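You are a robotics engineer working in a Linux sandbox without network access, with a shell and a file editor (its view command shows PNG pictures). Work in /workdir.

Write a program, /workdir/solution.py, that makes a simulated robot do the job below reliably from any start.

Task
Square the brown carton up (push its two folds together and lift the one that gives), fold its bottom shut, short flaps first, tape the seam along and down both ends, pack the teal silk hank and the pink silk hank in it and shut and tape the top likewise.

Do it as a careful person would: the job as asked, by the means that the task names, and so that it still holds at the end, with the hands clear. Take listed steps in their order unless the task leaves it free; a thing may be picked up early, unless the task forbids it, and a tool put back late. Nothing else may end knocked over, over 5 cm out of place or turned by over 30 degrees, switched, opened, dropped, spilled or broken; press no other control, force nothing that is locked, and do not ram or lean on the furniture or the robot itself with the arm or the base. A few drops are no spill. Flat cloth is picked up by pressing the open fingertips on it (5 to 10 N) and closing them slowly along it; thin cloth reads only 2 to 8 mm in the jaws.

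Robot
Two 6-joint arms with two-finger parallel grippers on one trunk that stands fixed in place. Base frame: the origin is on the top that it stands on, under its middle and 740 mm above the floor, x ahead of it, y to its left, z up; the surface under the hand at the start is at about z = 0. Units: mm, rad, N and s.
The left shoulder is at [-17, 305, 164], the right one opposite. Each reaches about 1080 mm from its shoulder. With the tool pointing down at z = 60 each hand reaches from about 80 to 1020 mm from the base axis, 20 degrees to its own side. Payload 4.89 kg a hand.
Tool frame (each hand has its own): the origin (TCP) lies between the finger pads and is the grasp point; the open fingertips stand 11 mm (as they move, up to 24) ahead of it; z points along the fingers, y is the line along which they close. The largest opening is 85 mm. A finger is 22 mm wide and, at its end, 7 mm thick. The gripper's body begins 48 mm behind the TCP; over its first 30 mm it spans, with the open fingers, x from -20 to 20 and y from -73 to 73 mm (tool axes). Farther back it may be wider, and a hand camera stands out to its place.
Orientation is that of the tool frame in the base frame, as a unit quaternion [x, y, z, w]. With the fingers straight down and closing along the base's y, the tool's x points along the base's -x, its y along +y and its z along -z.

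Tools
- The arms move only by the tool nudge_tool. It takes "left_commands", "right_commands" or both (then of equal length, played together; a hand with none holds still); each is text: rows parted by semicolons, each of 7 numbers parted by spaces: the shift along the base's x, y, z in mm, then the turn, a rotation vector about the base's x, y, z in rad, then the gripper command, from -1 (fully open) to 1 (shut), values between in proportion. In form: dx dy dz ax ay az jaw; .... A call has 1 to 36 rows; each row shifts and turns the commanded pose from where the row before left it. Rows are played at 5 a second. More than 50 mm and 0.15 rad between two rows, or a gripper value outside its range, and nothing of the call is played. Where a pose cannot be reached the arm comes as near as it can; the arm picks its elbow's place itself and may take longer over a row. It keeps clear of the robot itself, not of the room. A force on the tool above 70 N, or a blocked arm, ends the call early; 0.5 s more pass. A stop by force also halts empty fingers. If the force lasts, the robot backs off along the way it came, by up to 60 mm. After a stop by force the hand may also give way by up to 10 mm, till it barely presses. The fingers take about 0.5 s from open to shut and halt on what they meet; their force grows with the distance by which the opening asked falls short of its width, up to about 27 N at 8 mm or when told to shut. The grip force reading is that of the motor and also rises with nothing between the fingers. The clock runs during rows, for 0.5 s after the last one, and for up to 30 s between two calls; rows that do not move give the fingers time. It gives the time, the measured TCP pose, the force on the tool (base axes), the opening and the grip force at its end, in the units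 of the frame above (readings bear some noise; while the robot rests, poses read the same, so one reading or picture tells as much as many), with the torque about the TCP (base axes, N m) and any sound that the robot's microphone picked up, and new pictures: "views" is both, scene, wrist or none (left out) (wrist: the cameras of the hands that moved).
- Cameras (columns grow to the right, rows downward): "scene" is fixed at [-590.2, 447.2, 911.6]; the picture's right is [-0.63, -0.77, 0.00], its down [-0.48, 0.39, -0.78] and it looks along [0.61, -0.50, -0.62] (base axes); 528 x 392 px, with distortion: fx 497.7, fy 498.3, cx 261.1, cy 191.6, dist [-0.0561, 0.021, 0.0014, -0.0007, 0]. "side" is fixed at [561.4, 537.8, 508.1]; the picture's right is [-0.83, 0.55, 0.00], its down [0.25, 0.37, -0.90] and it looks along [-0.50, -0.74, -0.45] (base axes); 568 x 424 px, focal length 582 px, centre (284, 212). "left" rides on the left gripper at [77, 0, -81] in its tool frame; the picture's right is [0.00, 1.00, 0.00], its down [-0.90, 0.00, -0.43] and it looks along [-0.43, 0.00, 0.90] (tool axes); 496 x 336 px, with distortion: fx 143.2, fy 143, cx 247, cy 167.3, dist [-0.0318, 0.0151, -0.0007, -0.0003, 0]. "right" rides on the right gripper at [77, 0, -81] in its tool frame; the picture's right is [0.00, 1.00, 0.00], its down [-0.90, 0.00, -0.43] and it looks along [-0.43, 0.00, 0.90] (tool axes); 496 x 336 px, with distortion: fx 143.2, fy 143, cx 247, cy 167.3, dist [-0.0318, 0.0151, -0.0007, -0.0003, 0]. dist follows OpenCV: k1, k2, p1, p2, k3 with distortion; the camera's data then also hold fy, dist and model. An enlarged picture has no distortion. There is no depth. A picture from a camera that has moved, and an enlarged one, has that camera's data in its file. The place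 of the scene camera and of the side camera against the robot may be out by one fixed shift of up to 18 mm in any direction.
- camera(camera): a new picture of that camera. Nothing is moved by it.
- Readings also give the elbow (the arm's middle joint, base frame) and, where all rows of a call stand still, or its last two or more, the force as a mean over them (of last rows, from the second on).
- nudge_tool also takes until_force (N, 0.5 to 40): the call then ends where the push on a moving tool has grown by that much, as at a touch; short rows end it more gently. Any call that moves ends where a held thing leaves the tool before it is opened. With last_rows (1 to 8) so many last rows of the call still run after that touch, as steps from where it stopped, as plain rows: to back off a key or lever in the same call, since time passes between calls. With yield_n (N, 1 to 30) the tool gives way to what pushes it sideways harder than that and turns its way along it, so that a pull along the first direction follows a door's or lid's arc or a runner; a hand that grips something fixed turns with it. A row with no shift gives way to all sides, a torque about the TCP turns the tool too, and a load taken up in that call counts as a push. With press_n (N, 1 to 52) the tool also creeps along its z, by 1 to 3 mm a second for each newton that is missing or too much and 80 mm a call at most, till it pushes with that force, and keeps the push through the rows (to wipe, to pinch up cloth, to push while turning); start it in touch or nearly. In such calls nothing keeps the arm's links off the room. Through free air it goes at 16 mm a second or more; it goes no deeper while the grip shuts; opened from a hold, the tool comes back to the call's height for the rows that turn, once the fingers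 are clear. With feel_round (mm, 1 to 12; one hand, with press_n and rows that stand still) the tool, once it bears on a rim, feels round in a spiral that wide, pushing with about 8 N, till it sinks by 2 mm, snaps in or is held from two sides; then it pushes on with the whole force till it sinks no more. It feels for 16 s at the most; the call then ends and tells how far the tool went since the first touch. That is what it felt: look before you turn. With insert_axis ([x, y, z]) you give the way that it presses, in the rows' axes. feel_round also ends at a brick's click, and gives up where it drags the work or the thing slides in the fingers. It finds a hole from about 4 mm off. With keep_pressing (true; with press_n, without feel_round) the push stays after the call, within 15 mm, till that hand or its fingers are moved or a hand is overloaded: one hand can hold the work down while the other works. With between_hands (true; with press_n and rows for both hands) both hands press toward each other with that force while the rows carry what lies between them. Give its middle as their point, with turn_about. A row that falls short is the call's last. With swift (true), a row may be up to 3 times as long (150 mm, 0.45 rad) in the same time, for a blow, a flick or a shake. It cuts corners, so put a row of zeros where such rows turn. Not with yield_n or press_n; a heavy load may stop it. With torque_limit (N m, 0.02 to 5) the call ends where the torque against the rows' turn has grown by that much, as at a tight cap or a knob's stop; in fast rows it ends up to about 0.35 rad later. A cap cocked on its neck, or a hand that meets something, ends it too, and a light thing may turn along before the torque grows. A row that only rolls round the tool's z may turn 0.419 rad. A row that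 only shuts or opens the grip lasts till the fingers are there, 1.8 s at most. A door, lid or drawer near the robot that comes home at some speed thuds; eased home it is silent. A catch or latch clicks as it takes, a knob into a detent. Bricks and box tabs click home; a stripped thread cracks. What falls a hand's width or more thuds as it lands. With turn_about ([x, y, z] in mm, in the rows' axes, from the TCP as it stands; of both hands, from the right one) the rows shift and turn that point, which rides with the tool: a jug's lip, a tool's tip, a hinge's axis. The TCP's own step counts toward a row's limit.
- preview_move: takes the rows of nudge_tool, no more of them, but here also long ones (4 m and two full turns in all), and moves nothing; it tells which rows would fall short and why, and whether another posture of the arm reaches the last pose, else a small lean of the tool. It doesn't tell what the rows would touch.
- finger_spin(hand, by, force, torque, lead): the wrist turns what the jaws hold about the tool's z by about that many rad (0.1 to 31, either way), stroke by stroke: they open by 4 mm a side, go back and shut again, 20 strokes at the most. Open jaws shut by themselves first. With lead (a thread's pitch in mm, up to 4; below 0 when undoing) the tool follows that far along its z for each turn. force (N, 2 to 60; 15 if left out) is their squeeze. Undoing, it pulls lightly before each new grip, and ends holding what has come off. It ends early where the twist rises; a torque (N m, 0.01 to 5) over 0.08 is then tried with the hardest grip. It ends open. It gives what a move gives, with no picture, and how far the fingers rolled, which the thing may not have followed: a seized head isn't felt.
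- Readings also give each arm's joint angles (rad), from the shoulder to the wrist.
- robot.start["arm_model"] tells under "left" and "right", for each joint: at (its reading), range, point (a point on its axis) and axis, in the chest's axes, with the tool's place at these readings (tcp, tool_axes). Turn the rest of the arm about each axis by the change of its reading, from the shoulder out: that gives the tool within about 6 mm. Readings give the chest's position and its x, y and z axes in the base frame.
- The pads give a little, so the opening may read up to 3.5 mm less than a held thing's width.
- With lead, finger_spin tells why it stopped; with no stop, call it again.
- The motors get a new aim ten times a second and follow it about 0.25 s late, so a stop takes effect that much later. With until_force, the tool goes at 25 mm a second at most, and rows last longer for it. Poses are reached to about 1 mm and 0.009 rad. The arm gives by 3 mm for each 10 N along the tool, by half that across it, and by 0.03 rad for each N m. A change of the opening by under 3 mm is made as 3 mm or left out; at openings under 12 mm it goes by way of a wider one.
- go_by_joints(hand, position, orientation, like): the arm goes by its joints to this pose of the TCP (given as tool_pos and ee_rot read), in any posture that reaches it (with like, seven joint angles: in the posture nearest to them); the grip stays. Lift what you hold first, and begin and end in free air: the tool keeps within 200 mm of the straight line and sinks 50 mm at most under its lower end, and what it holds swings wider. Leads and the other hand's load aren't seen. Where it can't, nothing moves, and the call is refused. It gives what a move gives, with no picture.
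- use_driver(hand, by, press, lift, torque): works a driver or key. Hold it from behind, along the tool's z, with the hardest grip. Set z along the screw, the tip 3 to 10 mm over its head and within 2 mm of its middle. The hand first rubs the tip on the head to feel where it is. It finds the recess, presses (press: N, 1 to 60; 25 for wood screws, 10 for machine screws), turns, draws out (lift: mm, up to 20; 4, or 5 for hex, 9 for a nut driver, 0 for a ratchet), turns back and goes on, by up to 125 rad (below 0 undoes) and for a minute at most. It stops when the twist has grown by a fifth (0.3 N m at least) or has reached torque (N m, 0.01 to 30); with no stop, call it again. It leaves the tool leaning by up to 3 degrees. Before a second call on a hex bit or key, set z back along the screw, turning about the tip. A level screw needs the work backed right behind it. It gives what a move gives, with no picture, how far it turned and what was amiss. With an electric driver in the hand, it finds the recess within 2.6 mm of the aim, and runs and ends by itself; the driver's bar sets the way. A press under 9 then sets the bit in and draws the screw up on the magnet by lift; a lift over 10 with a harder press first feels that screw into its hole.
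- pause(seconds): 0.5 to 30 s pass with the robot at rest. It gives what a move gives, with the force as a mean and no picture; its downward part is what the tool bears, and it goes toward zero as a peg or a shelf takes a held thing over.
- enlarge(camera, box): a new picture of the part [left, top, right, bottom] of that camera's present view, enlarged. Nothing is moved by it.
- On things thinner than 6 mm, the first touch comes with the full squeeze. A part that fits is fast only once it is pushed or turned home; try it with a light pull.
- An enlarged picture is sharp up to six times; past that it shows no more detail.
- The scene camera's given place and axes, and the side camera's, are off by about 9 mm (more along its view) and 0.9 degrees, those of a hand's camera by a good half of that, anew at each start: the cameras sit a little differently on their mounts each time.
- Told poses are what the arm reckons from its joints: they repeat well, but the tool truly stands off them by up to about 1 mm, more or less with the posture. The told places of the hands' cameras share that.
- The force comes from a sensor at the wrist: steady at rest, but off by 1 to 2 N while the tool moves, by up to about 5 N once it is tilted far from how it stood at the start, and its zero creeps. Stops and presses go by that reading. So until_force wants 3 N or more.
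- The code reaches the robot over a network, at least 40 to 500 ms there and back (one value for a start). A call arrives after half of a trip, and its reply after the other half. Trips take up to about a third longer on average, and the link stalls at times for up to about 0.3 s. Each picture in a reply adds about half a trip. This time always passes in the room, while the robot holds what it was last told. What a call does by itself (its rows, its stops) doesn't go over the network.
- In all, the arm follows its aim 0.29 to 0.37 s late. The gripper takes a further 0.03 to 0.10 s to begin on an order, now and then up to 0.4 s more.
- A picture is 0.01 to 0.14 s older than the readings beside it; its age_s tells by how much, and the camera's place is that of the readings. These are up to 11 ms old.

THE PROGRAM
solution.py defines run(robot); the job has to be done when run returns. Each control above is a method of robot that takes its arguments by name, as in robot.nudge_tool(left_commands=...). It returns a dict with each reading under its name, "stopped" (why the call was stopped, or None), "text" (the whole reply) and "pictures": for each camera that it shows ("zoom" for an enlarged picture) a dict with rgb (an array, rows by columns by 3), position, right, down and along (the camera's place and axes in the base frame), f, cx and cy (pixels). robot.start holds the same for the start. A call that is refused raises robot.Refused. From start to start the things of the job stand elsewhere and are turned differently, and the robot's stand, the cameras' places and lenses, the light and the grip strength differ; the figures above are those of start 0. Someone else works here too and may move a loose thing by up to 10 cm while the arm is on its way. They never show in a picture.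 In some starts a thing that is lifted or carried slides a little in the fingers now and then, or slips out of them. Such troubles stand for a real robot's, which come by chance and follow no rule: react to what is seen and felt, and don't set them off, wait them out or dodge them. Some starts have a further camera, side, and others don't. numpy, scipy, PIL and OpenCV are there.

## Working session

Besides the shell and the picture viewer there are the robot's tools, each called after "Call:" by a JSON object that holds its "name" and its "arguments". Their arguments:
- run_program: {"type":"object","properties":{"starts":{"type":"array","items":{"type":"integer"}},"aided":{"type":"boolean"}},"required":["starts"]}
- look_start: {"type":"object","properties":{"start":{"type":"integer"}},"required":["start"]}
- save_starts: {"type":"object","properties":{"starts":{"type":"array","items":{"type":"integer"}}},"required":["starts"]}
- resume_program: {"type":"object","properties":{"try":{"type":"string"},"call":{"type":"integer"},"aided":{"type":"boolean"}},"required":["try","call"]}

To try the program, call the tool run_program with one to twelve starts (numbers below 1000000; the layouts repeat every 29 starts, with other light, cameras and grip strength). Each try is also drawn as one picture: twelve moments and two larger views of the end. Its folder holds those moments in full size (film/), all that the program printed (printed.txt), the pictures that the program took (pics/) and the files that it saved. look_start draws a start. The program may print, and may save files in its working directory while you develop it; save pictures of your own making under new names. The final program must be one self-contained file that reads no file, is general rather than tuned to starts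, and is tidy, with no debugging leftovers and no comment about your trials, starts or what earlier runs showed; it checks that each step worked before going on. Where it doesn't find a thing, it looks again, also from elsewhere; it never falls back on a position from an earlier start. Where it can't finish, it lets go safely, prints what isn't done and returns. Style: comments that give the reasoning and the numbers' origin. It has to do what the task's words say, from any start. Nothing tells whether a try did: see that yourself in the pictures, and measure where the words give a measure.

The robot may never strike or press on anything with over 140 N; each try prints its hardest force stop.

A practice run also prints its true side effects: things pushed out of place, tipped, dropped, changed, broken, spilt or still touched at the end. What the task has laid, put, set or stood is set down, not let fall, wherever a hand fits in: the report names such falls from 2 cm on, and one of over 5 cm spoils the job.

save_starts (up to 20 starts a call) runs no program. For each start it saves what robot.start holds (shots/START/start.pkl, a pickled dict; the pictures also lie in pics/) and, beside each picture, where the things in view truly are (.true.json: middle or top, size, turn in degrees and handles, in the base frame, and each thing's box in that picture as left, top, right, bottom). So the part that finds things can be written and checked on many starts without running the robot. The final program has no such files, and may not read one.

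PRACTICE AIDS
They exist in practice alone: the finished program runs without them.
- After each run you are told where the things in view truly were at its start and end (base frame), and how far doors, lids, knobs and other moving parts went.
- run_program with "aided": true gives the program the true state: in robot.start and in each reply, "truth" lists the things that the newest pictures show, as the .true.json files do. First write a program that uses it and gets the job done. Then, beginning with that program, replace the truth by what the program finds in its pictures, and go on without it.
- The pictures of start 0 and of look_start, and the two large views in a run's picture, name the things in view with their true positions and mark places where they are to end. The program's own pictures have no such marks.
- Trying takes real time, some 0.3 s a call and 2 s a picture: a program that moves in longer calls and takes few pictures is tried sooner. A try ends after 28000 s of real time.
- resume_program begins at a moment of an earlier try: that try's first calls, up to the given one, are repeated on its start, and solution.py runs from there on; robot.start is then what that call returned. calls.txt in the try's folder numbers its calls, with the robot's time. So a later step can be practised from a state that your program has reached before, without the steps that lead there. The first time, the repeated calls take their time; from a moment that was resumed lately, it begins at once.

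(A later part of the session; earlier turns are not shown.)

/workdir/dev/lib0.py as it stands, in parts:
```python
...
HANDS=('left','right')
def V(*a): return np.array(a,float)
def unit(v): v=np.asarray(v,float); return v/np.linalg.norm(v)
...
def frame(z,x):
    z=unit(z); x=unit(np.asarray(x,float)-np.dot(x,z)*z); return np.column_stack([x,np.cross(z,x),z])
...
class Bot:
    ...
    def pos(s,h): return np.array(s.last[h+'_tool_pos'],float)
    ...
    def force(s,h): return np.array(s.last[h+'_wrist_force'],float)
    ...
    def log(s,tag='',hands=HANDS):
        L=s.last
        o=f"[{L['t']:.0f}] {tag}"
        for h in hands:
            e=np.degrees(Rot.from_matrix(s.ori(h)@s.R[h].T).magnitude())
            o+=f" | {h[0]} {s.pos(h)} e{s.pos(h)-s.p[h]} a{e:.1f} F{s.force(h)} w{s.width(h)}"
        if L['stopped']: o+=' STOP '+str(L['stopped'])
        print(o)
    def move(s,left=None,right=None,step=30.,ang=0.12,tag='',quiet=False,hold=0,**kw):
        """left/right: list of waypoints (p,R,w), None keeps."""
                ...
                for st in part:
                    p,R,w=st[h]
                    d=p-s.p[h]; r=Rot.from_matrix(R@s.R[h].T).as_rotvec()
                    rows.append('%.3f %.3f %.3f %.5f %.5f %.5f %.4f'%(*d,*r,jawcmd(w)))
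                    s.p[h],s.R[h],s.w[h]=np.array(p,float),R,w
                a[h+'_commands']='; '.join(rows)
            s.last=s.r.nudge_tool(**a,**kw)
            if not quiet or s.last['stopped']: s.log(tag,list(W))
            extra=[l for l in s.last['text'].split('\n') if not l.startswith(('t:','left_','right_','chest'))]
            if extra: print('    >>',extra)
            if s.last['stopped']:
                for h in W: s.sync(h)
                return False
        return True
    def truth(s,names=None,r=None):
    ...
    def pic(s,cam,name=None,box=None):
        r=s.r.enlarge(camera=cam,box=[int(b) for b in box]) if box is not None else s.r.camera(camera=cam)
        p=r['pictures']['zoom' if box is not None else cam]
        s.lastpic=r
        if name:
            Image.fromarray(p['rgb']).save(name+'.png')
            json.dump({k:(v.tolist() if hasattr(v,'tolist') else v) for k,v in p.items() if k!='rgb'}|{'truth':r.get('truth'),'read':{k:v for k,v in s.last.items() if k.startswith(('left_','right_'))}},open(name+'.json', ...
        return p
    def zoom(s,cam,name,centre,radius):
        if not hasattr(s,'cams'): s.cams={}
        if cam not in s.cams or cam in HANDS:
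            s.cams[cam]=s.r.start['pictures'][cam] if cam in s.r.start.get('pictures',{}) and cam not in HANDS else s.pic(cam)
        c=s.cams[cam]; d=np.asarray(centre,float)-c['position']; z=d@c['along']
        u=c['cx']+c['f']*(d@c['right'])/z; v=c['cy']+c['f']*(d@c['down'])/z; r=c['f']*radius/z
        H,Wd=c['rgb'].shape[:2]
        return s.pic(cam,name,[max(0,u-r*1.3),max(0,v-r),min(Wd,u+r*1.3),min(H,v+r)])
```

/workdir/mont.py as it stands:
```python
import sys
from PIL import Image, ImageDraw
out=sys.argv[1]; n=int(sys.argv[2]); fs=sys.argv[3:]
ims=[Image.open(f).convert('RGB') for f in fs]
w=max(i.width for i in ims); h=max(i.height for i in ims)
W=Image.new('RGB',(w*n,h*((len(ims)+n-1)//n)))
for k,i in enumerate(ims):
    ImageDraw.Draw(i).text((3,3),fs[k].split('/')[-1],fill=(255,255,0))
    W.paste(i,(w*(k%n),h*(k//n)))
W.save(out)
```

View /tmp/m.png

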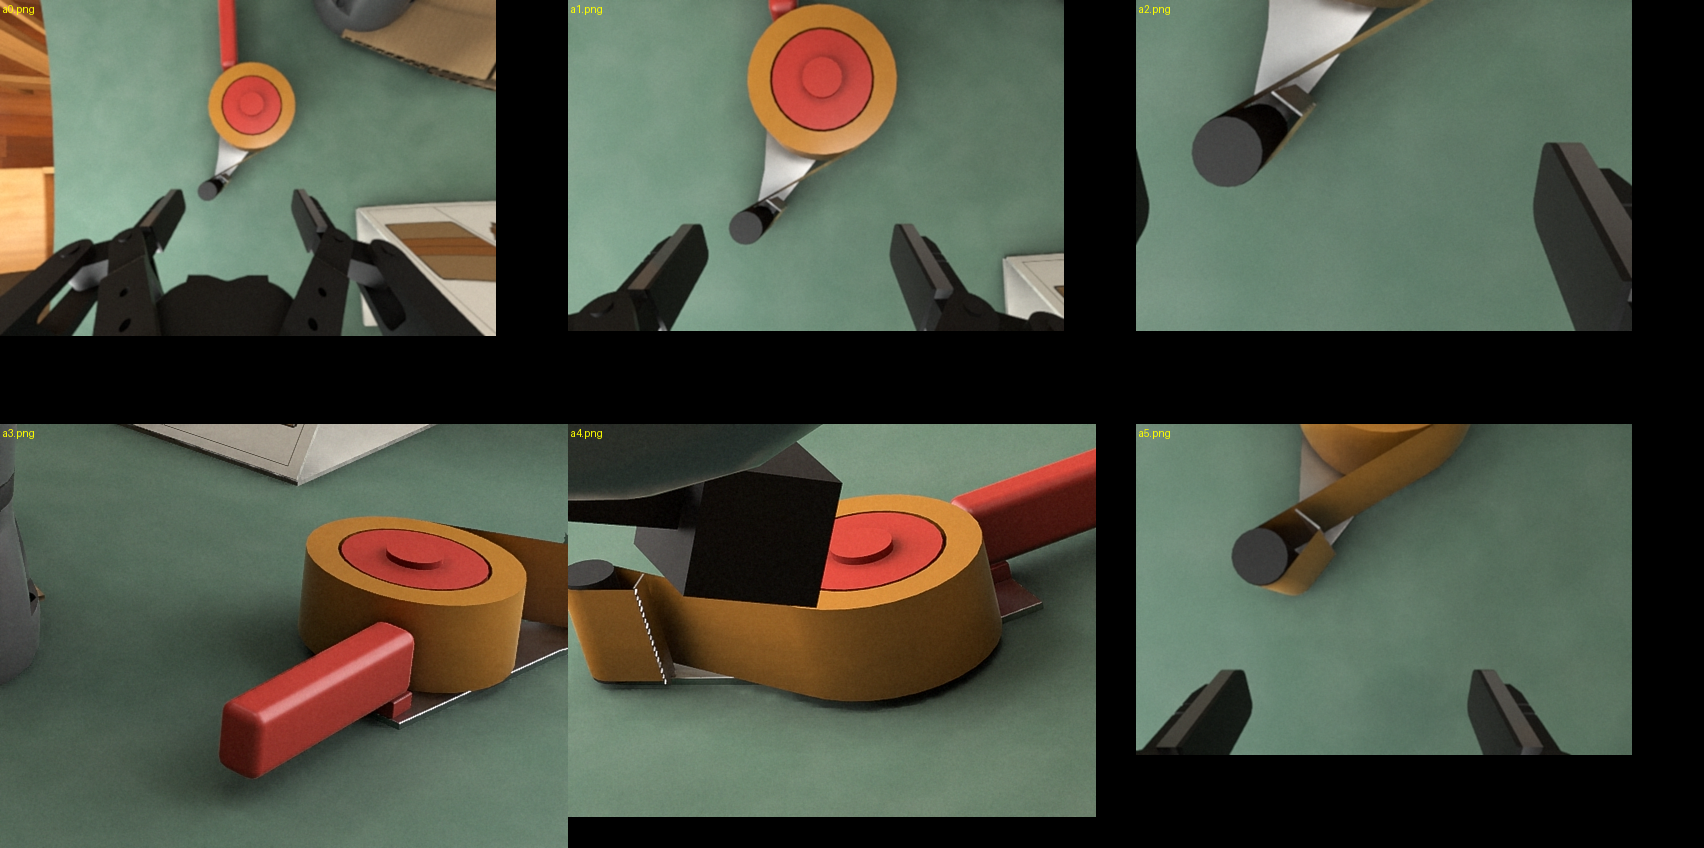

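```bash
cd /workdir/dev && cat > vis.py <<'E'
import numpy as np, json, cv2
from PIL import Image
def load(name):
    c=json.load(open(name+'.json')); c={k:(np.array(v) if k in('position','right','down','along','dist') else v) for k,v in c.items()}
    c['rgb']=np.array(Image.open(name+'.png').convert('RGB')); return c
def proj(c,P):
    d=np.asarray(P,float)-c['position']; z=d@c['along']; x=d@c['right']/z; y=d@c['down']/z
    if c.get('dist') is not None:
        k1,k2,p1,p2,k3=c['dist']; r=x*x+y*y; g=1+k1*r+k2*r*r+k3*r**3
        x,y=x*g+2*p1*x*y+p2*(r+2*x*x),y*g+p1*(r+2*y*y)+2*p2*x*y
    u=np.stack([c['cx']+c['f']*x,c['cy']+c.get('fy',c['f'])*y],-1)
    return np.where((z>1)[...,None],u,-1e4)
def ray(c,uv):
    K=np.array([[c['f'],0,c['cx']],[0,c.get('fy',c['f']),c['cy']],[0,0,1]])
    n=cv2.undistortPoints(np.array(uv,float).reshape(-1,1,2),K,np.array(c.get('dist',np.zeros(5)),float)).reshape(-1,2)
    return n[:,:1]*c['right']+n[:,1:]*c['down']+c['along']
def onz(c,uv,z):
    d=ray(c,uv); return c['position']+d*((z-c['position'][2])/d[:,2:])
def tri(obs):
    A=np.zeros((3,3));b=np.zeros(3)
    for c,uv in obs:
        d=ray(c,uv)[0]; d/=np.linalg.norm(d); M=np.eye(3)-np.outer(d,d); A+=M; b+=M@c['position']
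    return np.linalg.solve(A,b)
def ortho(c,o,a,b,ra,rb,s=3,grid=20):
    u=np.arange(ra[0],ra[1],1/s); v=np.arange(rb[1],rb[0],-1/s)
    P=np.array(o)+u[None,:,None]*np.array(a)+v[:,None,None]*np.array(b)
    m=proj(c,P).astype(np.float32)-0.5
    im=cv2.remap(c['rgb'],m[...,0],m[...,1],cv2.INTER_LINEAR)
    if grid:
      ov=im.copy()
      for t in range(int(np.ceil(ra[0]/grid))*grid,ra[1],grid):
        x=int((t-ra[0])*s); cv2.line(ov,(x,0),(x,im.shape[0]),(255,255,255),1); cv2.putText(im,str(t),(x+2,12),0,0.4,(255,255,0));cv2.putText(ov,str(t),(x+2,12),0,0.4,(255,255,0))
      for t in range(int(np.ceil(rb[0]/grid))*grid,rb[1],grid):
        y=int((rb[1]-t)*s); cv2.line(ov,(0,y),(im.shape[1],y),(255,255,255),1); cv2.putText(im,str(t),(2,y-2),0,0.4,(255,255,0));cv2.putText(ov,str(t),(2,y-2),0,0.4,(255,255,0))
      im=cv2.addWeighted(im,0.7,ov,0.3,0)
    return im
E
cat > /tmp/a.py <<'E'
import sys; sys.path.insert(0,'/workdir/dev')
from vis import *
r='/workdir/runs/004_start17/'
a=np.radians(2);U=[np.cos(a),np.sin(a),0];W=[-np.sin(a),np.cos(a),0]
A=ortho(load(r+'a0'),[228,-606,52],U,W,(-170,170),(-75,75),4)
B=ortho(load(r+'a2'),[228,-606,54],U,W,(85,170),(-75,0),8,10)
C=ortho(load(r+'a5'),[228,-606,54],U,W,(85,170),(-75,0),8,10)
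Image.fromarray(np.vstack([A,np.hstack([B,C])])).save('/tmp/m.png')
E
python3 /tmp/a.py
```

```text
(no output)
```

View /tmp/m.png

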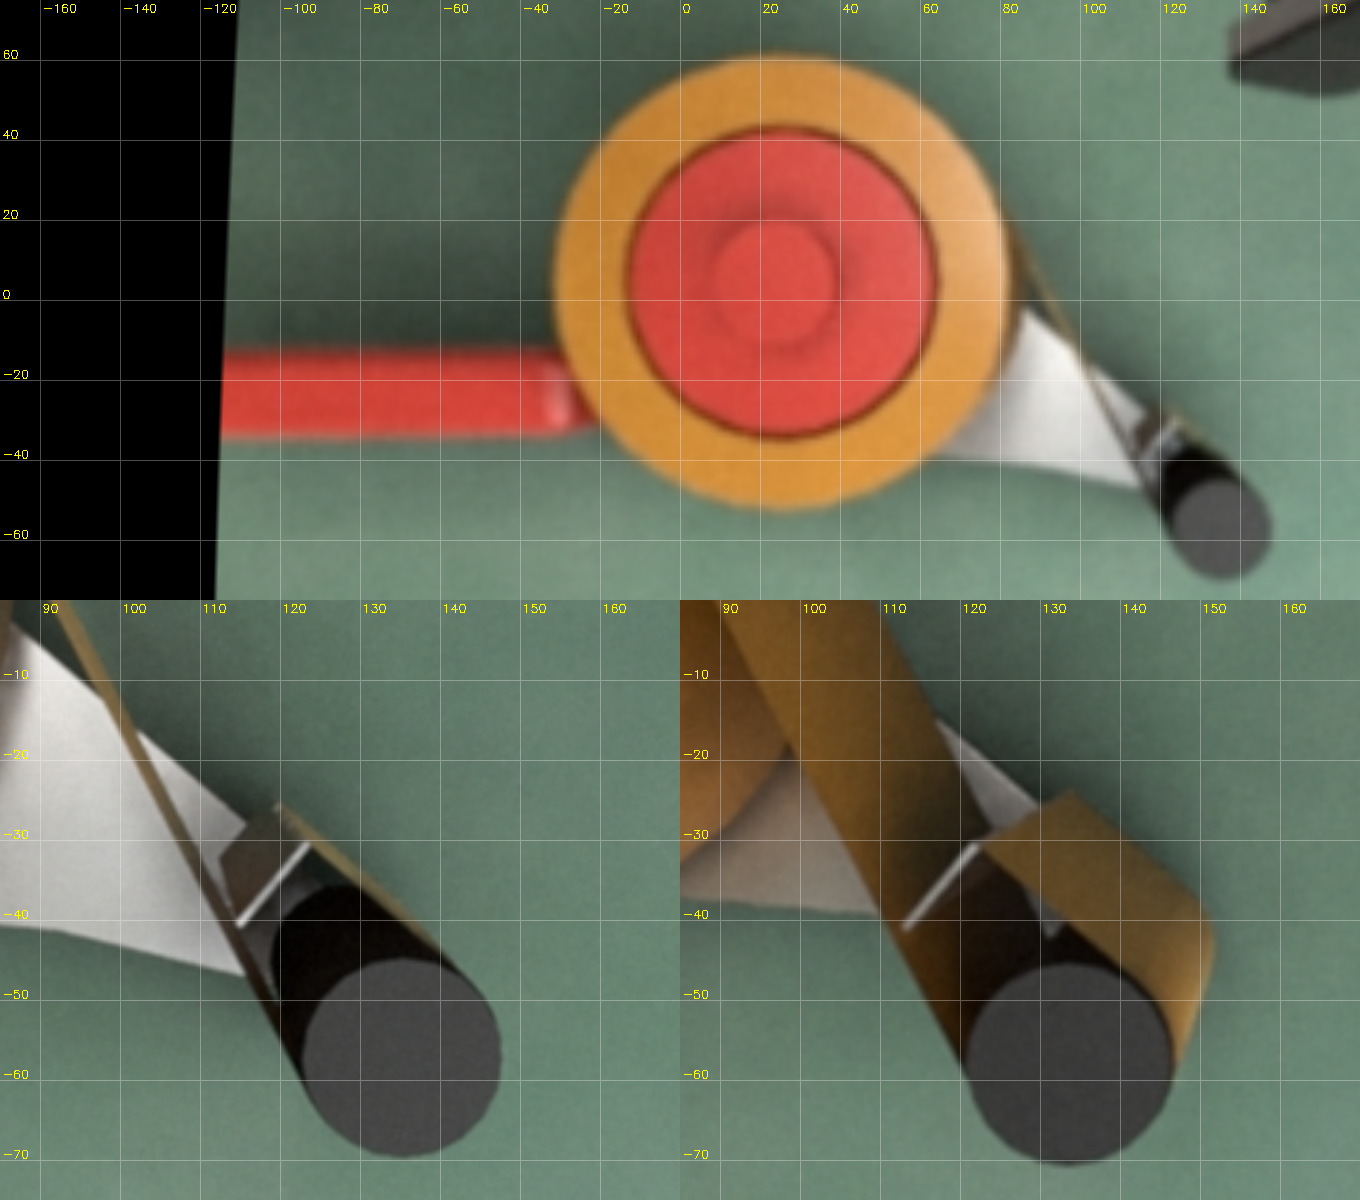

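```bash
cd /workdir/dev && cat > kin.py <<'E'
QLO=np.array([-2.967,-1.658,0.035,-1.152,-2.967,-3.054]); QHI=np.array([2.967,1.955,2.862,4.765,2.967,3.054])
MIR=np.diag([1.,-1,1]); BASE=V(60,-420,164)
def _rz(a): c,s=np.cos(a),np.sin(a); return np.array([[c,-s,0],[s,c,0],[0,0,1]])
def _ry(a): c,s=np.cos(a),np.sin(a); return np.array([[c,0,s],[0,1,0],[-s,0,c]])
def _rx(a): c,s=np.cos(a),np.sin(a); return np.array([[1,0,0],[0,c,-s],[0,s,c]])
def fk(h,q):
    R1=_rz(q[0]); n=R1[:,1]; R2=R1@_ry(q[1]); R3=R2@_ry(q[2]); R4=R3@_ry(-q[3]); R5=R4@_rx(-q[4]); R6=R5@_ry(q[5])
    R=R6@np.array([[-1.,0,0],[0,0,1],[0,1,0]])
    S=BASE+138*n; E1=S+425*R2[:,2]; E2=E1-131*n; W0=E2+392*R3[:,2]; W1=W0+127*n; W2=W1+100*R4[:,0]; T=W2+242*R[:,2]
    P=np.array([BASE,S,E1,E2,W0,W1,W2,T])
    if h=='left': P=P@MIR; R=MIR@R@MIR
    return P,R
def ik(h,p,R,back=False,flip=False):
    if h=='left': p=MIR@p; R=MIR@R@MIR
    z=R[:,2]; W=p-242*z-BASE; r=np.hypot(W[0],W[1])
    if r<135: return None
    q1=np.arctan2(W[1],W[0])-(np.pi-np.arcsin(134/r) if back else np.arcsin(134/r)); q1=(q1+np.pi)%(2*np.pi)-np.pi
    R1=_rz(q1); M=R1.T@R@np.array([[-1.,0,0],[0,0,1],[0,1,0]]).T
    sg=-1 if flip else 1
    q5=sg*np.arccos(np.clip(M[1,1],-1,1))
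    a=np.arctan2(-sg*M[0,1],-sg*M[2,1]); q6=np.arctan2(-sg*M[1,0],sg*M[1,2])
    w=R1.T@W-100*_ry(a)[:,0]
    c=(w[0]**2+w[2]**2-425**2-392**2)/(2*425*392)
    if abs(c)>1: return None
    q3=np.arccos(c); q2=np.arctan2(w[0],w[2])-np.arctan2(392*np.sin(q3),425+392*c)
    q4=(q2+q3-a+1.33)%(2*np.pi)-1.33
    return np.array([q1,q2,q3,q4,q5,q6])
def margin(q): return -1 if q is None else min((q-QLO).min(),(QHI-q).min())
def capsules(h,q,w=85):
    P,R=fk(h,q); B,S,E1,E2,W0,W1,W2,T=P; n=unit(S-B); a=unit(W2-W1); x,y,z=R.T
    C={'base':(B-V(0,0,130),B+V(0,0,30),66),'sh':(B,S+20*n,62),'up':(S,E1,50),'el':(E1+20*n,E2,60),'fo':(E2,W0,42),
       'w0':(W0-15*n,W1,42),'w1':(W1-20*a,W2,42),'w2':(W2-20*z,T-105*z,40),
       'cam':(T+40*x-105*z,T+85*x-97*z,22)}
    for s in(-1,1):
        C['f%d'%s]=(T+s*y*(w/2+4)+z*(15-13*(w/85)**2),T+s*y*(w/2+6)-z*20,9)
        C['k%d'%s]=(T+s*y*(w/2+12)-z*32,T+s*y*45-z*70,19)
    return C
def segd(a,b,c,d):
    t=np.linspace(0,1,25)[:,None]; P=a+(b-a)*t; e=d-c
    s=np.clip((P-c)@e/max(e@e,1e-9),0,1)[:,None]; return np.linalg.norm(P-c-s*e,axis=1).min()
def gap(C1,C2):
    return min((segd(a[0],a[1],b[0],b[1])-a[2]-b[2],i,j) for i,a in C1.items() for j,b in C2.items())
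def selfgap(C):
    return min(gap({k:C[k] for k in('base','sh','up')},{k:C[k] for k in C if k not in('base','sh','up','el','fo')}),gap({'fo':C['fo']},{k:C[k] for k in('w2','cam','k1','k-1')}))
def joints(r,h): q=r[h+'_joint angles']; return np.array(q[:2]+q[3:])
E
cat > /tmp/a.py <<'E'
exec(open('/workdir/dev/lib0.py').read());exec(open('/workdir/dev/kin.py').read())
import pickle,sys
sys.path.insert(0,'/workdir/dev')
from vis import *
np.set_printoptions(precision=3)
d=pickle.load(open('/workdir/shots/0/start.pkl','rb'))
for h in HANDS:
    q=joints(d,h); P,R=fk(h,q); print(P[-1],d[h+'_tool_pos'],q,ik(h,P[-1],R),ik(h,P[-1],R,flip=True))
    for b in(0,1):
      for f in (0,1):
        q2=ik(h,P[-1],R,b,f);P2,R2=fk(h,q2); print(abs(P2[-1]-P[-1]).max(),abs(R2-R).max())
ims=[]
for s,c in((4,'side'),(27,'side'),(23,'scene'),(7,'scene')):
    ims.append(ortho(load(f'/workdir/shots/{s}/pics/000_{c}'),[0,0,0],[0,-1,0],[1,0,0],(-700,1000),(-200,800),0.5,100))
Image.fromarray(np.vstack([np.hstack(ims[:2]),np.hstack(ims[2:])])).save('/tmp/m.png')
E
python3 /tmp/a.py
```

```text
[474.547 -18.766 290.449] [474.5, -19.1, 290.5] [0.59  0.236 1.449 1.684 1.571 0.592] [0.59  0.236 1.449 1.684 1.571 0.592] [ 0.59   0.794  0.595  4.53  -1.571 -2.55 ]
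1.0658141036401503e-13 1.2967057982926633e-16
1.7053025658242404e-13 4.56774375268143e-16
5.684341886080802e-14 4.592680402648597e-16
1.7053025658242404e-13 3.2395960913866872e-16
[ 443.229 -346.533  265.617] [443.2, -345.9, 265.0] [-0.161 -0.288  2.023  1.737  1.571 -0.159] [-0.161 -0.288  2.023  1.737  1.571 -0.159] [-0.161  0.192  1.568  4.903 -1.571  2.983]
2.2737367544323206e-13 4.597017211338539e-16
1.1368683772161603e-13 2.6237692574149207e-16
1.1368683772161603e-13 1.95590071916385e-16
1.7053025658242404e-13 2.2811613709095013e-16
```

View /tmp/m.png

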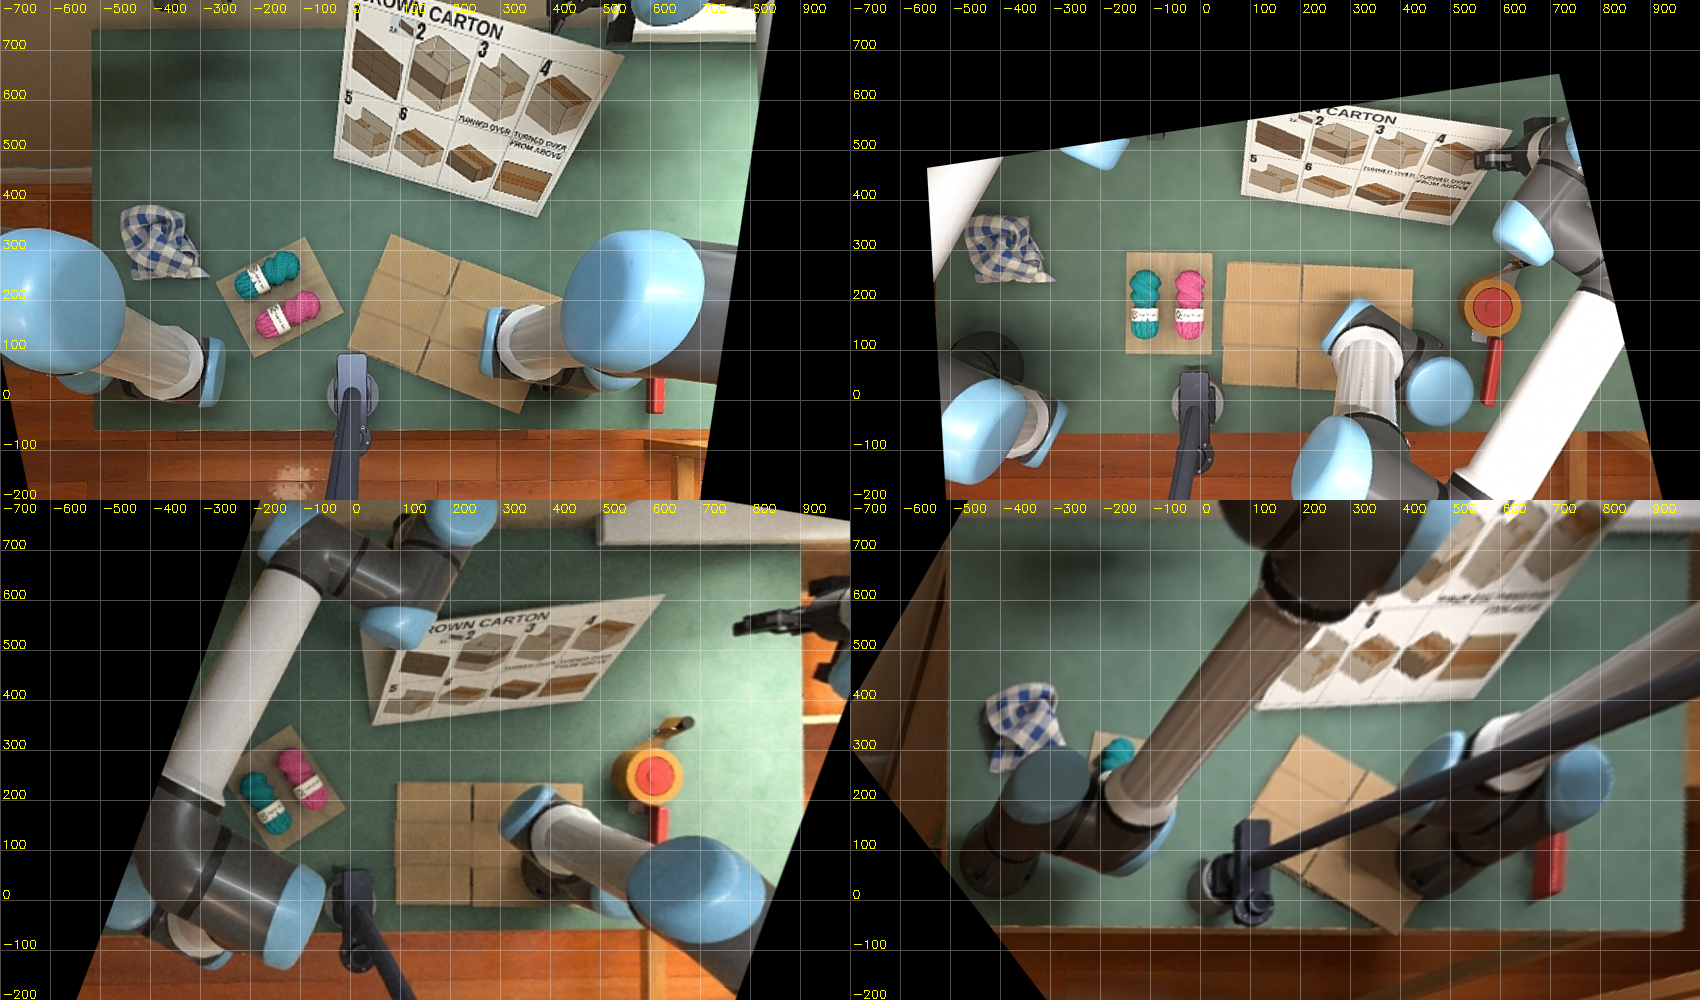

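```bash
cd /workdir/dev && cat > util.py <<'E'
def chk(h,p,R,w=85,**k):
    q=ik(h,p,R,**k)
    if q is None: print(h,'no ik'); return None
    C=capsules(h,q,w); g=selfgap(C)
    print(h,p,'q',np.degrees(q).round(),'margin %.0f'%np.degrees(margin(q)),'self %.0f %s %s'%g,'wrist',fk(h,q)[0][6].round())
    return C
def tipz(R,w):
    """TCP height at which the lowest fingertip corner touches z=0."""
    t=11+13*np.sqrt(max(0,1-(w/85)**2))
    return max(-(R@V(sx*11,sy*(w/2+7),t))[2] for sx in(-1,1) for sy in(-1,1))
def things(r): return {t['name']:t for t in r.get('truth',[])}
E
cat > e.py <<'E'
def run(robot):
    b=Bot(robot); T=things(robot.start)['brown carton']
    c=V(*T['centre']); c[2]=0; a=np.radians(T['yaw']); e=V(np.cos(a),np.sin(a),0); t=np.cross(Z,e)
    A=c-110*e; B=c+110*e; C=c+260*e
    RL=frame(-Z+0.6*e,-e); RR=frame(-Z-0.6*t,-e)
    pl=A-e*45+Z*(tipz(RL,50)+2); pr=C+e*30+Z*(tipz(RR,0)+1.5)+t*10
    chk('left',pl,RL,50); chk('right',pr,RR,0)
    b.move(left=(b.p['left']*V(1,1,0)+Z*340,),right=(b.p['right']*V(1,1,0)+Z*340,))
    b.move(left=(pl*V(1,1,0)+Z*300,RL,50),right=(V(330,-450,330),RR,0))
    b.move(left=(pl+Z*10,),right=(pr+Z*10,))
    b.move(left=(pl-Z*10,),until_force=4,step=2,tag='touch'); print(tipz(RL,50)); b.move(left=(b.p['left']+Z*2,))
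    b.move(right=(pr-Z*10,),until_force=4,step=2,tag='touch'); print(tipz(RR,0)); b.move(right=(b.p['right']+Z*2,))
    b.move(left=(b.p['left']+e*22,),step=5)
    b.zoom('side','a0',c+75*e+Z*50,200);b.zoom('scene','a1',c+75*e+Z*50,200); b.truth(['brown'],b.lastpic)
    b.move(right=(b.p['right']-e*35,),until_force=6,step=2,tag='push')
    b.truth(['brown'])
    for i in range(6):
        b.move(right=(b.p['right']-e*1.5,),hold=2,tag='more')
        b.truth(['brown'])
    b.zoom('side','a2',c+75*e+Z*50,200);b.truth(['brown'],b.lastpic);b.pic('right','a3'); b.truth(['brown'],b.lastpic)
E
./mk lib0.py kin.py util.py e.py
```

```text
(no output)
```

Call:
{"name": "run_program", "arguments": {"starts": [1], "aided": true}}

```text
start 1: the program ran to its end; ended at 35 s after 19 calls; force stops 0; side effects: post carton right is still touched; post carton back is still touched; post carton left is still touched; picture: runs/005_start1/film.png
truly, at the start (base frame, mm): brown carton middle [180.0, -176.0, 2.0], turned -76.0 degrees; teal silk hank middle [229.0, 68.0, 27.0], turned -160.0 degrees; brown carton inside top [142.0, -186.0, 79.0], turned -76.0 degrees; pink silk hank middle [200.0, 149.0, 27.0], turned -160.0 degrees; carton leaflet middle [468.0, -302.0, 133.0], turned -84.0 degrees; brown carton left top flap middle [249.0, -122.0, 8.0], turned to 0.0 degrees (shut 90.0, open 0.0); brown carton front top flap middle [261.0, -155.0, 2.0], turned to 0.0 degrees (shut 90.0, open 0.0); order board middle [214.0, 108.0, 3.0], turned 110.0 degrees; brown carton left wall middle [171.0, -142.0, 8.0], turned to 2.0 degrees (shut 90.0, open 0.0); brown carton back top flap middle [298.0, -300.0, 11.0], turned to 0.0 degrees (shut 90.0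, open 0.0)
truly, at the end (base frame, mm): brown carton middle [176.0, -155.0, 2.0], turned -76.0 degrees; teal silk hank middle [229.0, 68.0, 27.0], turned -160.0 degrees; brown carton inside top [137.0, -165.0, 79.0], turned -76.0 degrees; pink silk hank middle [200.0, 149.0, 27.0], turned -160.0 degrees; brown carton left wall middle [167.0, -121.0, 8.0], turned to 2.0 degrees (shut 90.0, open 0.0); brown carton left bottom flap middle [90.0, -141.0, 8.0], turned to 0.0 degrees (shut 90.0, open 0.0); brown carton right top flap middle [298.0, -315.0, 5.0], turned to -0.0 degrees (shut 90.0, open 0.0); brown carton left top flap middle [245.0, -102.0, 8.0], turned to 0.0 degrees (shut 90.0, open 0.0); brown carton back wall middle [212.0, -301.0, 11.0], turned to 178.0 degrees (shut 90.0, open 0.0); brown carton back top flap middle [293.0, -280.0, 11.0], turned to 0.0 degrees (shut 90.0, open 0.0); brown carton front bottom flap middle [94.0, -176.0, 2.0], turned to 0.0 degrees (shut 90.0, open 0.0); brown carton front top flap middle [257.0, -135.0, 2.0], turned to 0.0 degrees (shut 90.0, open 0.0); brown carton back bottom flap middle [131.0, -321.0, 11.0], turned to 0.0 degrees (shut 90.0, open 0.0); order board middle [214.0, 108.0, 3.0], turned 110.0 degrees; red tape gun middle [149.0, -588.0, 29.0], turned -17.0 degrees; carton leaflet middle [468.0, -302.0, 133.0], turned -84.0 degrees
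truly, parts that move: brown carton left top flap turns from 90 (shut) to 0 (open) degrees: 0 at the start, 0 to 0 on the way, 0 at the end; brown carton front top flap turns from 90 (shut) to 0 (open) degrees: 0 at the start, 0 to 0 on the way, 0 at the end; brown carton left wall turns from 90 (shut) to 0 (open) degrees: 2 at the start, 2 to 2 on the way, 2 at the end; brown carton back top flap turns from 90 (shut) to 0 (open) degrees: 0 at the start, 0 to 0 on the way, 0 at the end; left window sash turns from 0 (shut) to 80 (open) degrees: 0 at the start, 0 to 0 on the way, 0 at the end; brown carton left bottom flap turns from 90 (shut) to 0 (open) degrees: 0 at the start, 0 to 0 on the way, 0 at the end; brown carton front bottom flap turns from 90 (shut) to 0 (open) degrees: 0 at the start, 0 to 0 on the way, 0 at the end; brown carton back wall turns from 90 (shut) to 0 (open) degrees: 178 at the start, 178 to 178 on the way, 178 at the end
    T  brown carton: [177.0, -159.0, 2.0] yaw-76.0 tilt0; brown carton inside: [138.0, -169.0, 79.0] yaw-76.0 tiltNone; left wall=2; left bottom flap=0; left top flap=0; back wall=178; back top flap=0; front bottom flap=0; front top flap=0; back bottom flap=0;
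[29] more | r [ 249.9 -419.4   25. ] e[ 0.3 -1.6 -0.3] a0.4 F[-0.7 -6.4  0.2] w0.0
    >> ["right joints allow a turn about the tool's z of: [1.92, -4.014]"]
    T  brown carton: [177.0, -158.0, 2.0] yaw-76.0 tilt0; brown carton inside: [138.0, -168.0, 79.0] yaw-76.0 tiltNone; left wall=2; left bottom flap=0; left top flap=0; back wall=178; back top flap=0; front bottom flap=0; front top flap=0; back bottom flap=0;
[30] more | r [ 249.6 -418.3   25.3] e[ 0.4 -1.9  0. ] a0.4 F[ 0.1 -8.3  0.5] w0.0
    >> ["right joints allow a turn about the tool's z of: [1.92, -4.014]"]
    T  brown carton: [176.0, -157.0, 2.0] yaw-76.0 tilt0; brown carton inside: [138.0, -167.0, 79.0] yaw-76.0 tiltNone; left wall=2; left bottom flap=0; left top flap=0; back wall=178; back top flap=0; front bottom flap=0; front top flap=0; back bottom flap=0;
[32] more | r [ 249.4 -417.4   25.4] e[ 0.5 -2.5  0.1] a0.6 F[ 1.1 -9.6  0.1] w0.0
    >> ["right joints allow a turn about the tool's z of: [1.92, -4.014]"]
    T  brown carton: [176.0, -156.0, 2.0] yaw-76.0 tilt0; brown carton inside: [138.0, -166.0, 79.0] yaw-76.0 tiltNone; left wall=2; left bottom flap=0; left top flap=0; back wall=178; back top flap=0; front bottom flap=0; front top flap=0; back bottom flap=0;
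[33] more | r [ 248.5 -416.4   25.4] e[-0.  -2.9  0.1] a0.6 F[  1.1 -11.2   0.4] w0.0
    >> ["right joints allow a turn about the tool's z of: [1.92, -4.014]"]
    T  brown carton: [176.0, -155.0, 2.0] yaw-76.0 tilt0; brown carton inside: [137.0, -165.0, 79.0] yaw-76.0 tiltNone; left wall=2; left bottom flap=0; left top flap=0; back wall=178; back top flap=0; front bottom flap=0; front top flap=0; back bottom flap=0;
    T  brown carton: [176.0, -155.0, 2.0] yaw-76.0 tilt0; brown carton inside: [137.0, -165.0, 79.0] yaw-76.0 tiltNone; left wall=2; left bottom flap=0; right top flap=-0; left top flap=0; back wall=178; back top flap=0; front bottom flap=0; front top flap=0; back bottom flap=0;
    T  brown carton: [176.0, -155.0, 2.0] yaw-76.0 tilt0; brown carton inside: [137.0, -165.0, 79.0] yaw-76.0 tiltNone; left wall=2; left bottom flap=0; right top flap=-0; left top flap=0; back wall=178; back top flap=0; front bottom flap=0; front top flap=0; back bottom flap=0;
```

```bash
cd /workdir; grep -v ">>\|  T " runs/005_start1/printed.txt; python3 mont.py /tmp/m.png 2 runs/005_start1/a?.png; cat runs/005_start1/calls.txt | tail -3
```

```text
left [142.5 -25.6  26.1] q [ 57.  18. 150. 198.  80. -17.] margin 14 self 71 fo w2 wrist [112.  95. 234.]
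right [ 259.9 -455.    25.7] q [-26.  -5. 148. 118. 109.  55.] margin 16 self 74 fo w2 wrist [ 381. -425.  233.]
[1]  | l [474.3 -14.4 339.8] e[ 0.1 -0.3 -0.2] a0.0 F[-0.5 -0.1 -0.3] w85.1 | r [ 611.7 -506.1  339.5] e[ 0.  -0.2 -0.5] a0.0 F[-0.3  0.1  0.2] w85.1
[5]  | l [143.1 -26.2 300.1] e[ 0.6 -0.6  0.1] a0.2 F[0.5 0.1 0.2] w50.5 | r [ 329.3 -449.4  330.1] e[-0.7  0.6  0.1] a0.3 F[-1.9  0.   0.3] w0.0
[8]  | l [143.2 -26.6  37.1] e[ 0.7 -1.   1. ] a0.1 F[0.2 0.  0.2] w50.5 | r [ 259.  -455.2   35.9] e[-0.9 -0.2  0.2] a0.3 F[-1.3  0.4  0.7] w0.0
[11] touch | l [143.1 -26.1  23.4] e[ 0.6 -0.5  7.3] a0.1 F[ 0.6 -0.1  0.5] w50.5 STOP stopped in row 9 (left hand): the force on the tool changed by as much as was asked; the commanded pose now lies on the row's line, as far along as the tool got
24.106670984229503
[12]  | l [142.9 -25.9  25.3] e[-0.2  0.2 -0.1] a0.0 F[ 0.5  0.1 -0.1] w50.5
[15] touch | r [ 259.4 -455.4   22.8] e[-0.5 -0.4  7.1] a0.2 F[-2.1 -0.7  0.8] w0.0 STOP stopped in row 9 (right hand): the force on the tool changed by as much as was asked; the commanded pose now lies on the row's line, as far along as the tool got
24.18130050509375
[16]  | r [ 259.3 -455.5   24.9] e[-0.1 -0.1  0.1] a0.2 F[-2.   0.3  0.3] w0.0
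[18]  | l [148.5 -47.7  25.2] e[ 0.1 -0.3 -0.2] a0.0 F[ 0.5  0.4 -0.3] w50.5
[24] push | r [ 250.7 -422.2   25.3] e[-0.2 -0.8  0.5] a0.2 F[-0.9 -0.9 -0.1] w0.0 STOP stopped in row 18 (right hand): the force on the tool changed by as much as was asked; the commanded pose now lies on the row's line, as far along as the tool got
[26] more | r [ 250.  -421.7   25. ] e[-0.3 -1.  -0.3] a0.2 F[-1.  -3.2 -0.1] w0.0
[27] more | r [ 249.8 -420.2   25. ] e[-0.2 -0.9 -0.3] a0.3 F[-1.2 -5.1 -0.3] w0.0
[29] more | r [ 249.9 -419.4   25. ] e[ 0.3 -1.6 -0.3] a0.4 F[-0.7 -6.4  0.2] w0.0
[30] more | r [ 249.6 -418.3   25.3] e[ 0.4 -1.9  0. ] a0.4 F[ 0.1 -8.3  0.5] w0.0
[32] more | r [ 249.4 -417.4   25.4] e[ 0.5 -2.5  0.1] a0.6 F[ 1.1 -9.6  0.1] w0.0
[33] more | r [ 248.5 -416.4   25.4] e[-0.  -2.9  0.1] a0.6 F[  1.1 -11.2   0.4] w0.0
17 33.4 s nudge_tool
18 33.7 s enlarge
19 34.3 s camera
```

View /tmp/m.png

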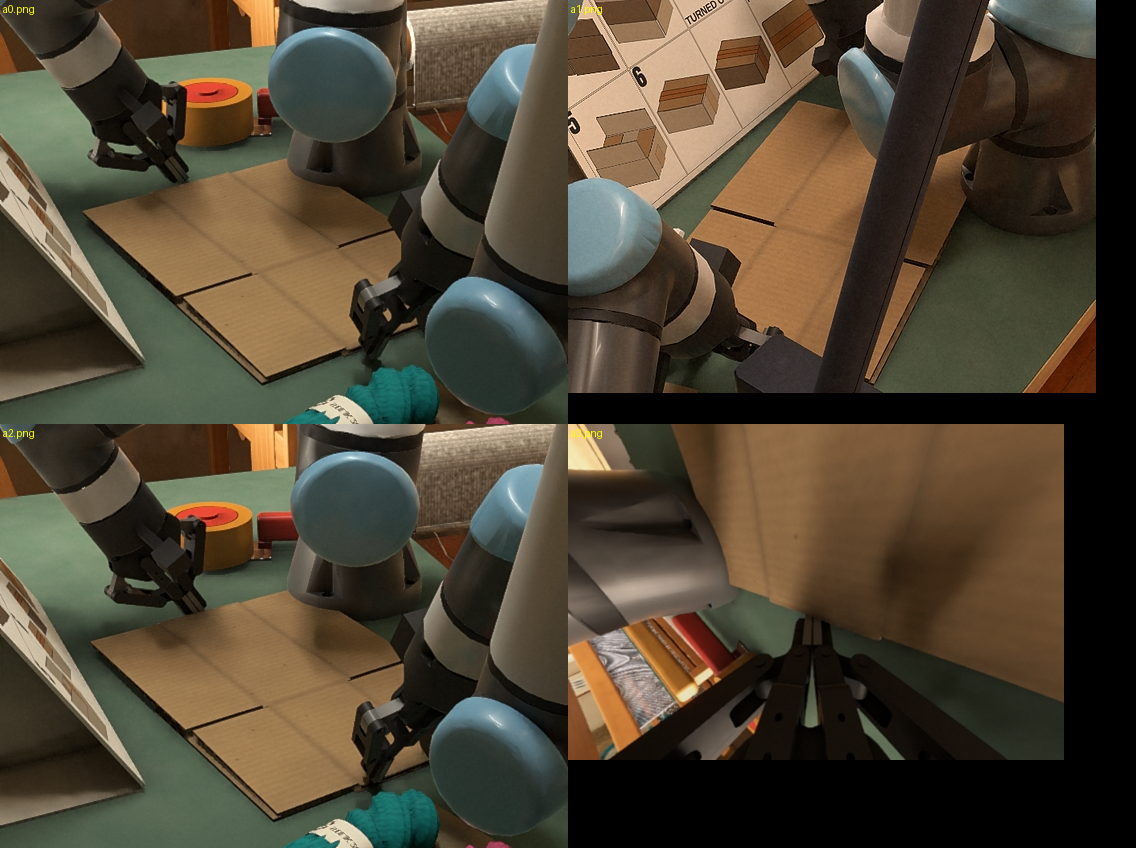

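```bash
cd /workdir/dev && sed -i "s/startswith(('t:','left_','right_','chest'))/startswith(('t:','left_','right_','chest','left joints','right joints'))/; s/str(L\['stopped'\])/str(L['stopped'])[:110]/" lib0.py && cat > e.py <<'E'
def run(robot):
    b=Bot(robot); T=things(robot.start)['brown carton']
    c=V(*T['centre']); c[2]=0; a=np.radians(T['yaw']); e=V(np.cos(a),np.sin(a),0); t=np.cross(Z,e)
    p0=b.p['right'].copy()
    def arc(d): d=np.radians(d); return p0+150*(np.cos(d)-1)*e+150*np.sin(d)*Z
    for d in (2,4,7,10,15,20,30,40,50,60,70,80,90):
        b.move(right=(arc(d),),step=6,hold=2,tag=str(d)); print(b.force('left'))
        b.truth(['wall','inside'])
        if d in (20,50,90): b.zoom('side','a%d'%d,c+50*e+Z*70,200)
    b.truth(['brown'],b.lastpic)
E
./mk lib0.py kin.py util.py e.py
```

```text
(no output)
```

Call:
{"name": "resume_program", "arguments": {"try": "005_start1", "call": 17, "aided": true}}

```text
start 1: the program ran to its end; ended at 64 s after 17 calls; force stops 0; side effects: post carton left is still touched; picture: runs/006_start1/film.png
truly, at the start (base frame, mm): brown carton middle [180.0, -176.0, 2.0], turned -76.0 degrees; teal silk hank middle [229.0, 68.0, 27.0], turned -160.0 degrees; brown carton inside top [142.0, -186.0, 79.0], turned -76.0 degrees; pink silk hank middle [200.0, 149.0, 27.0], turned -160.0 degrees; carton leaflet middle [468.0, -302.0, 133.0], turned -84.0 degrees; brown carton left top flap middle [249.0, -122.0, 8.0], turned to 0.0 degrees (shut 90.0, open 0.0); brown carton front top flap middle [261.0, -155.0, 2.0], turned to 0.0 degrees (shut 90.0, open 0.0); order board middle [214.0, 108.0, 3.0], turned 110.0 degrees; brown carton left wall middle [171.0, -142.0, 8.0],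 turned to 2.0 degrees (shut 90.0, open 0.0); brown carton back top flap middle [298.0, -300.0, 11.0], turned to 0.0 degrees (shut 90.0, open 0.0)
truly, at the end (base frame, mm): brown carton middle [176.0, -156.0, 2.0], turned -76.0 degrees; teal silk hank middle [229.0, 68.0, 27.0], turned -160.0 degrees; brown carton inside top [138.0, -165.0, 79.0], turned -76.0 degrees; pink silk hank middle [200.0, 149.0, 27.0], turned -160.0 degrees; brown carton left wall middle [168.0, -122.0, 8.0], turned to 2.0 degrees (shut 90.0, open 0.0); brown carton left bottom flap middle [90.0, -141.0, 8.0], turned to 0.0 degrees (shut 90.0, open 0.0); brown carton left top flap middle [245.0, -102.0, 8.0], turned to 0.0 degrees (shut 90.0, open 0.0); brown carton front bottom flap middle [95.0, -176.0, 2.0], turned to 0.1 degrees (shut 90.0, open 0.0); brown carton front top flap middle [257.0, -135.0, 2.0], turned to 0.0 degrees (shut 90.0, open 0.0); brown carton back wall middle [212.0, -301.0, 11.0], turned to 178.0 degrees (shut 90.0, open 0.0); order board middle [214.0, 108.0, 3.0], turned 110.0 degrees; brown carton back top flap middle [294.0, -281.0, 11.0], turned to 0.1 degrees (shut 90.0, open 0.0); brown carton back bottom flap middle [131.0, -321.0, 11.0], turned to 0.5 degrees (shut 90.0, open 0.0); brown carton right top flap middle [298.0, -316.0, 4.0], turned to -0.1 degrees (shut 90.0, open 0.0); carton leaflet middle [468.0, -302.0, 133.0], turned -84.0 degrees; red tape gun middle [149.0, -588.0, 29.0], turned -17.0 degrees
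truly, parts that move: brown carton left top flap turns from 90 (shut) to 0 (open) degrees: 0 at the start, 0 to 0 on the way, 0 at the end; brown carton front top flap turns from 90 (shut) to 0 (open) degrees: 0 at the start, 0 to 0 on the way, 0 at the end; brown carton left wall turns from 90 (shut) to 0 (open) degrees: 2 at the start, 2 to 2 on the way, 2 at the end; brown carton back top flap turns from 90 (shut) to 0 (open) degrees: 0 at the start, 0 to 0.1 on the way, 0.1 at the end; left window sash turns from 0 (shut) to 80 (open) degrees: 0 at the start, 0 to 0 on the way, 0 at the end; brown carton left bottom flap turns from 90 (shut) to 0 (open) degrees: 0 at the start, 0 to 0 on the way, 0 at the end; brown carton front bottom flap turns from 90 (shut) to 0 (open) degrees: 0 at the start, 0 to 0.1 on the way, 0.1 at the end; brown carton back wall turns from 90 (shut) to 0 (open) degrees: 178 at the start, 178 to 178 on the way, 178 at the end
 carton inside: [137.0, -162.0, 82.0] yaw-76.0 tiltNone; left wall=2; back wall=178;
[38] 7 | r [ 248.7 -415.1   43.6] e[ 0.5  0.3 -0.3] a0.0 F[  0.7 -10.8   0. ] w0.0
[-1.6  9.5  6.2]
    T  brown carton inside: [136.0, -161.0, 84.0] yaw-76.0 tiltNone; left wall=2; back wall=178;
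[40] 10 | r [ 248.3 -414.3   50.4] e[ 0.4 -0.  -1.2] a0.2 F[  1.9 -12.8  -4.3] w0.0
[-2.  10.5  6.5]
    T  brown carton inside: [136.0, -159.0, 86.0] yaw-76.0 tiltNone; left wall=2; back wall=178;
[42] 15 | r [ 246.4 -408.3   63.7] e[-0.9  3.2 -0.7] a0.4 F[-1.3  0.3  0.6] w0.0
[0.  3.5 6.4]
    T  brown carton inside: [137.0, -164.0, 79.0] yaw-76.0 tiltNone; left wall=2; back wall=178;
[45] 20 | r [ 246.  -404.4   76.4] e[-0.3  3.3 -0.5] a0.9 F[-1.6 -0.1  0. ] w0.0
[-0.2  2.3  7.5]
    T  brown carton inside: [138.0, -165.0, 79.0] yaw-76.0 tiltNone; left wall=2; back wall=178;
[48] 30 | r [ 243.3 -394.    99.9] e[-0.3  3.  -0.7] a0.9 F[-1.3 -0.5 -1.1] w0.0
[-0.1  1.9  7.5]
    T  brown carton inside: [138.0, -165.0, 79.0] yaw-76.0 tiltNone; left wall=2; back wall=178;
[51] 40 | r [ 239.9 -379.9  121.5] e[-0.1  2.5 -0.5] a0.9 F[-2.3  0.2 -0.7] w0.0
[0.  2.2 7.2]
    T  brown carton inside: [138.0, -165.0, 79.0] yaw-76.0 tiltNone; left wall=2; back wall=178;
[53] 50 | r [ 235.4 -361.5  140. ] e[-0.1  3.  -0.5] a0.9 F[-2.  -0.5  0. ] w0.0
[0.  2.  7.1]
    T  brown carton inside: [138.0, -165.0, 79.0] yaw-76.0 tiltNone; left wall=2; back wall=178;
[56] 60 | r [ 230.3 -340.7  155.4] e[-0.1  3.  -0.1] a0.9 F[-1.7 -1.4 -0.4] w0.0
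[0.  1.8 7.1]
    T  brown carton inside: [138.0, -165.0, 79.0] yaw-76.0 tiltNone; left wall=2; back wall=178;
[58] 70 | r [ 224.7 -317.9  165.9] e[ 0.1  2.8 -0.7] a0.9 F[-1.9 -0.6  0.6] w0.0
[-0.2  1.7  7.3]
    T  brown carton inside: [138.0, -165.0, 79.0] yaw-76.0 tiltNone; left wall=2; back wall=178;
[61] 80 | r [ 219.1 -293.1  172.5] e[ 0.6  3.1 -0.8] a0.9 F[-1.3 -0.4  0.8] w0.0
[-0.2  1.9  7.2]
    T  brown carton inside: [138.0, -165.0, 79.0] yaw-76.0 tiltNone; left wall=2; back wall=178;
[63] 90 | r [ 212.3 -267.8  175.5] e[ 0.1  3.2 -0.1] a1.0 F[-1.1 -0.5  0. ] w0.0
[0.1 1.8 7.1]
    T  brown carton inside: [138.0, -165.0, 79.0] yaw-76.0 tiltNone; left wall=2; back wall=178;
    T  brown carton: [176.0, -156.0, 2.0] yaw-76.0 tilt0; brown carton inside: [138.0, -165.0, 79.0] yaw-76.0 tiltNone; left wall=2; left bottom flap=0; left top flap=0; front bottom flap=0; front top flap=0; back wall=178; back top flap=0; back bottom flap=0; right top flap=-0;
```

```bash
cd /workdir/dev && cat >> util.py <<'E'
def clear_out(): print('.'*1500)
E
cat > e.py <<'E'
def run(robot):
    b=Bot(robot); T=things(robot.start)['brown carton']
    c=V(*T['centre']); c[2]=0; a=np.radians(T['yaw']); e=V(np.cos(a),np.sin(a),0); t=np.cross(Z,e)
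    A=c-110*e; B=c+110*e; C=c+260*e
    RL=frame(-Z,-e); RR=frame(-Z-0.6*t,-e)
    pl=A-e*22+Z*(tipz(RL,40)+1); pr=C+e*22+Z*(tipz(RR,0)+0.5)+t*10
    b.move(left=(b.p['left']*V(1,1,0)+Z*340,),right=(b.p['right']*V(1,1,0)+Z*340,))
    b.move(left=(pl*V(1,1,0)+Z*300,RL,40),right=(V(330,-450,330),RR,0))
    b.move(left=(pl+Z*10,),right=(pr+Z*10,))
    b.move(left=(pl,),right=(pr,),step=4)
    b.zoom('side','a0',c+75*e+Z*50,200)
    b.move(left=(pl+e*9,),right=(pr-e*9,),step=3)
    for i in range(30):
        f=b.force('right')@e
        b.move(right=(b.p['right']-e*1.5+Z*(1.0 if f>8 else 0),),hold=2,tag='more');print(b.force('left'),b.pos('left'))
        T=b.truth(['wall','inside'])
        if f>55 or T['brown carton back wall']['now']<165: break
    b.zoom('side','a2',c+75*e+Z*50,200)
E
./mk lib0.py kin.py util.py e.py
```

```text
(no output)
```

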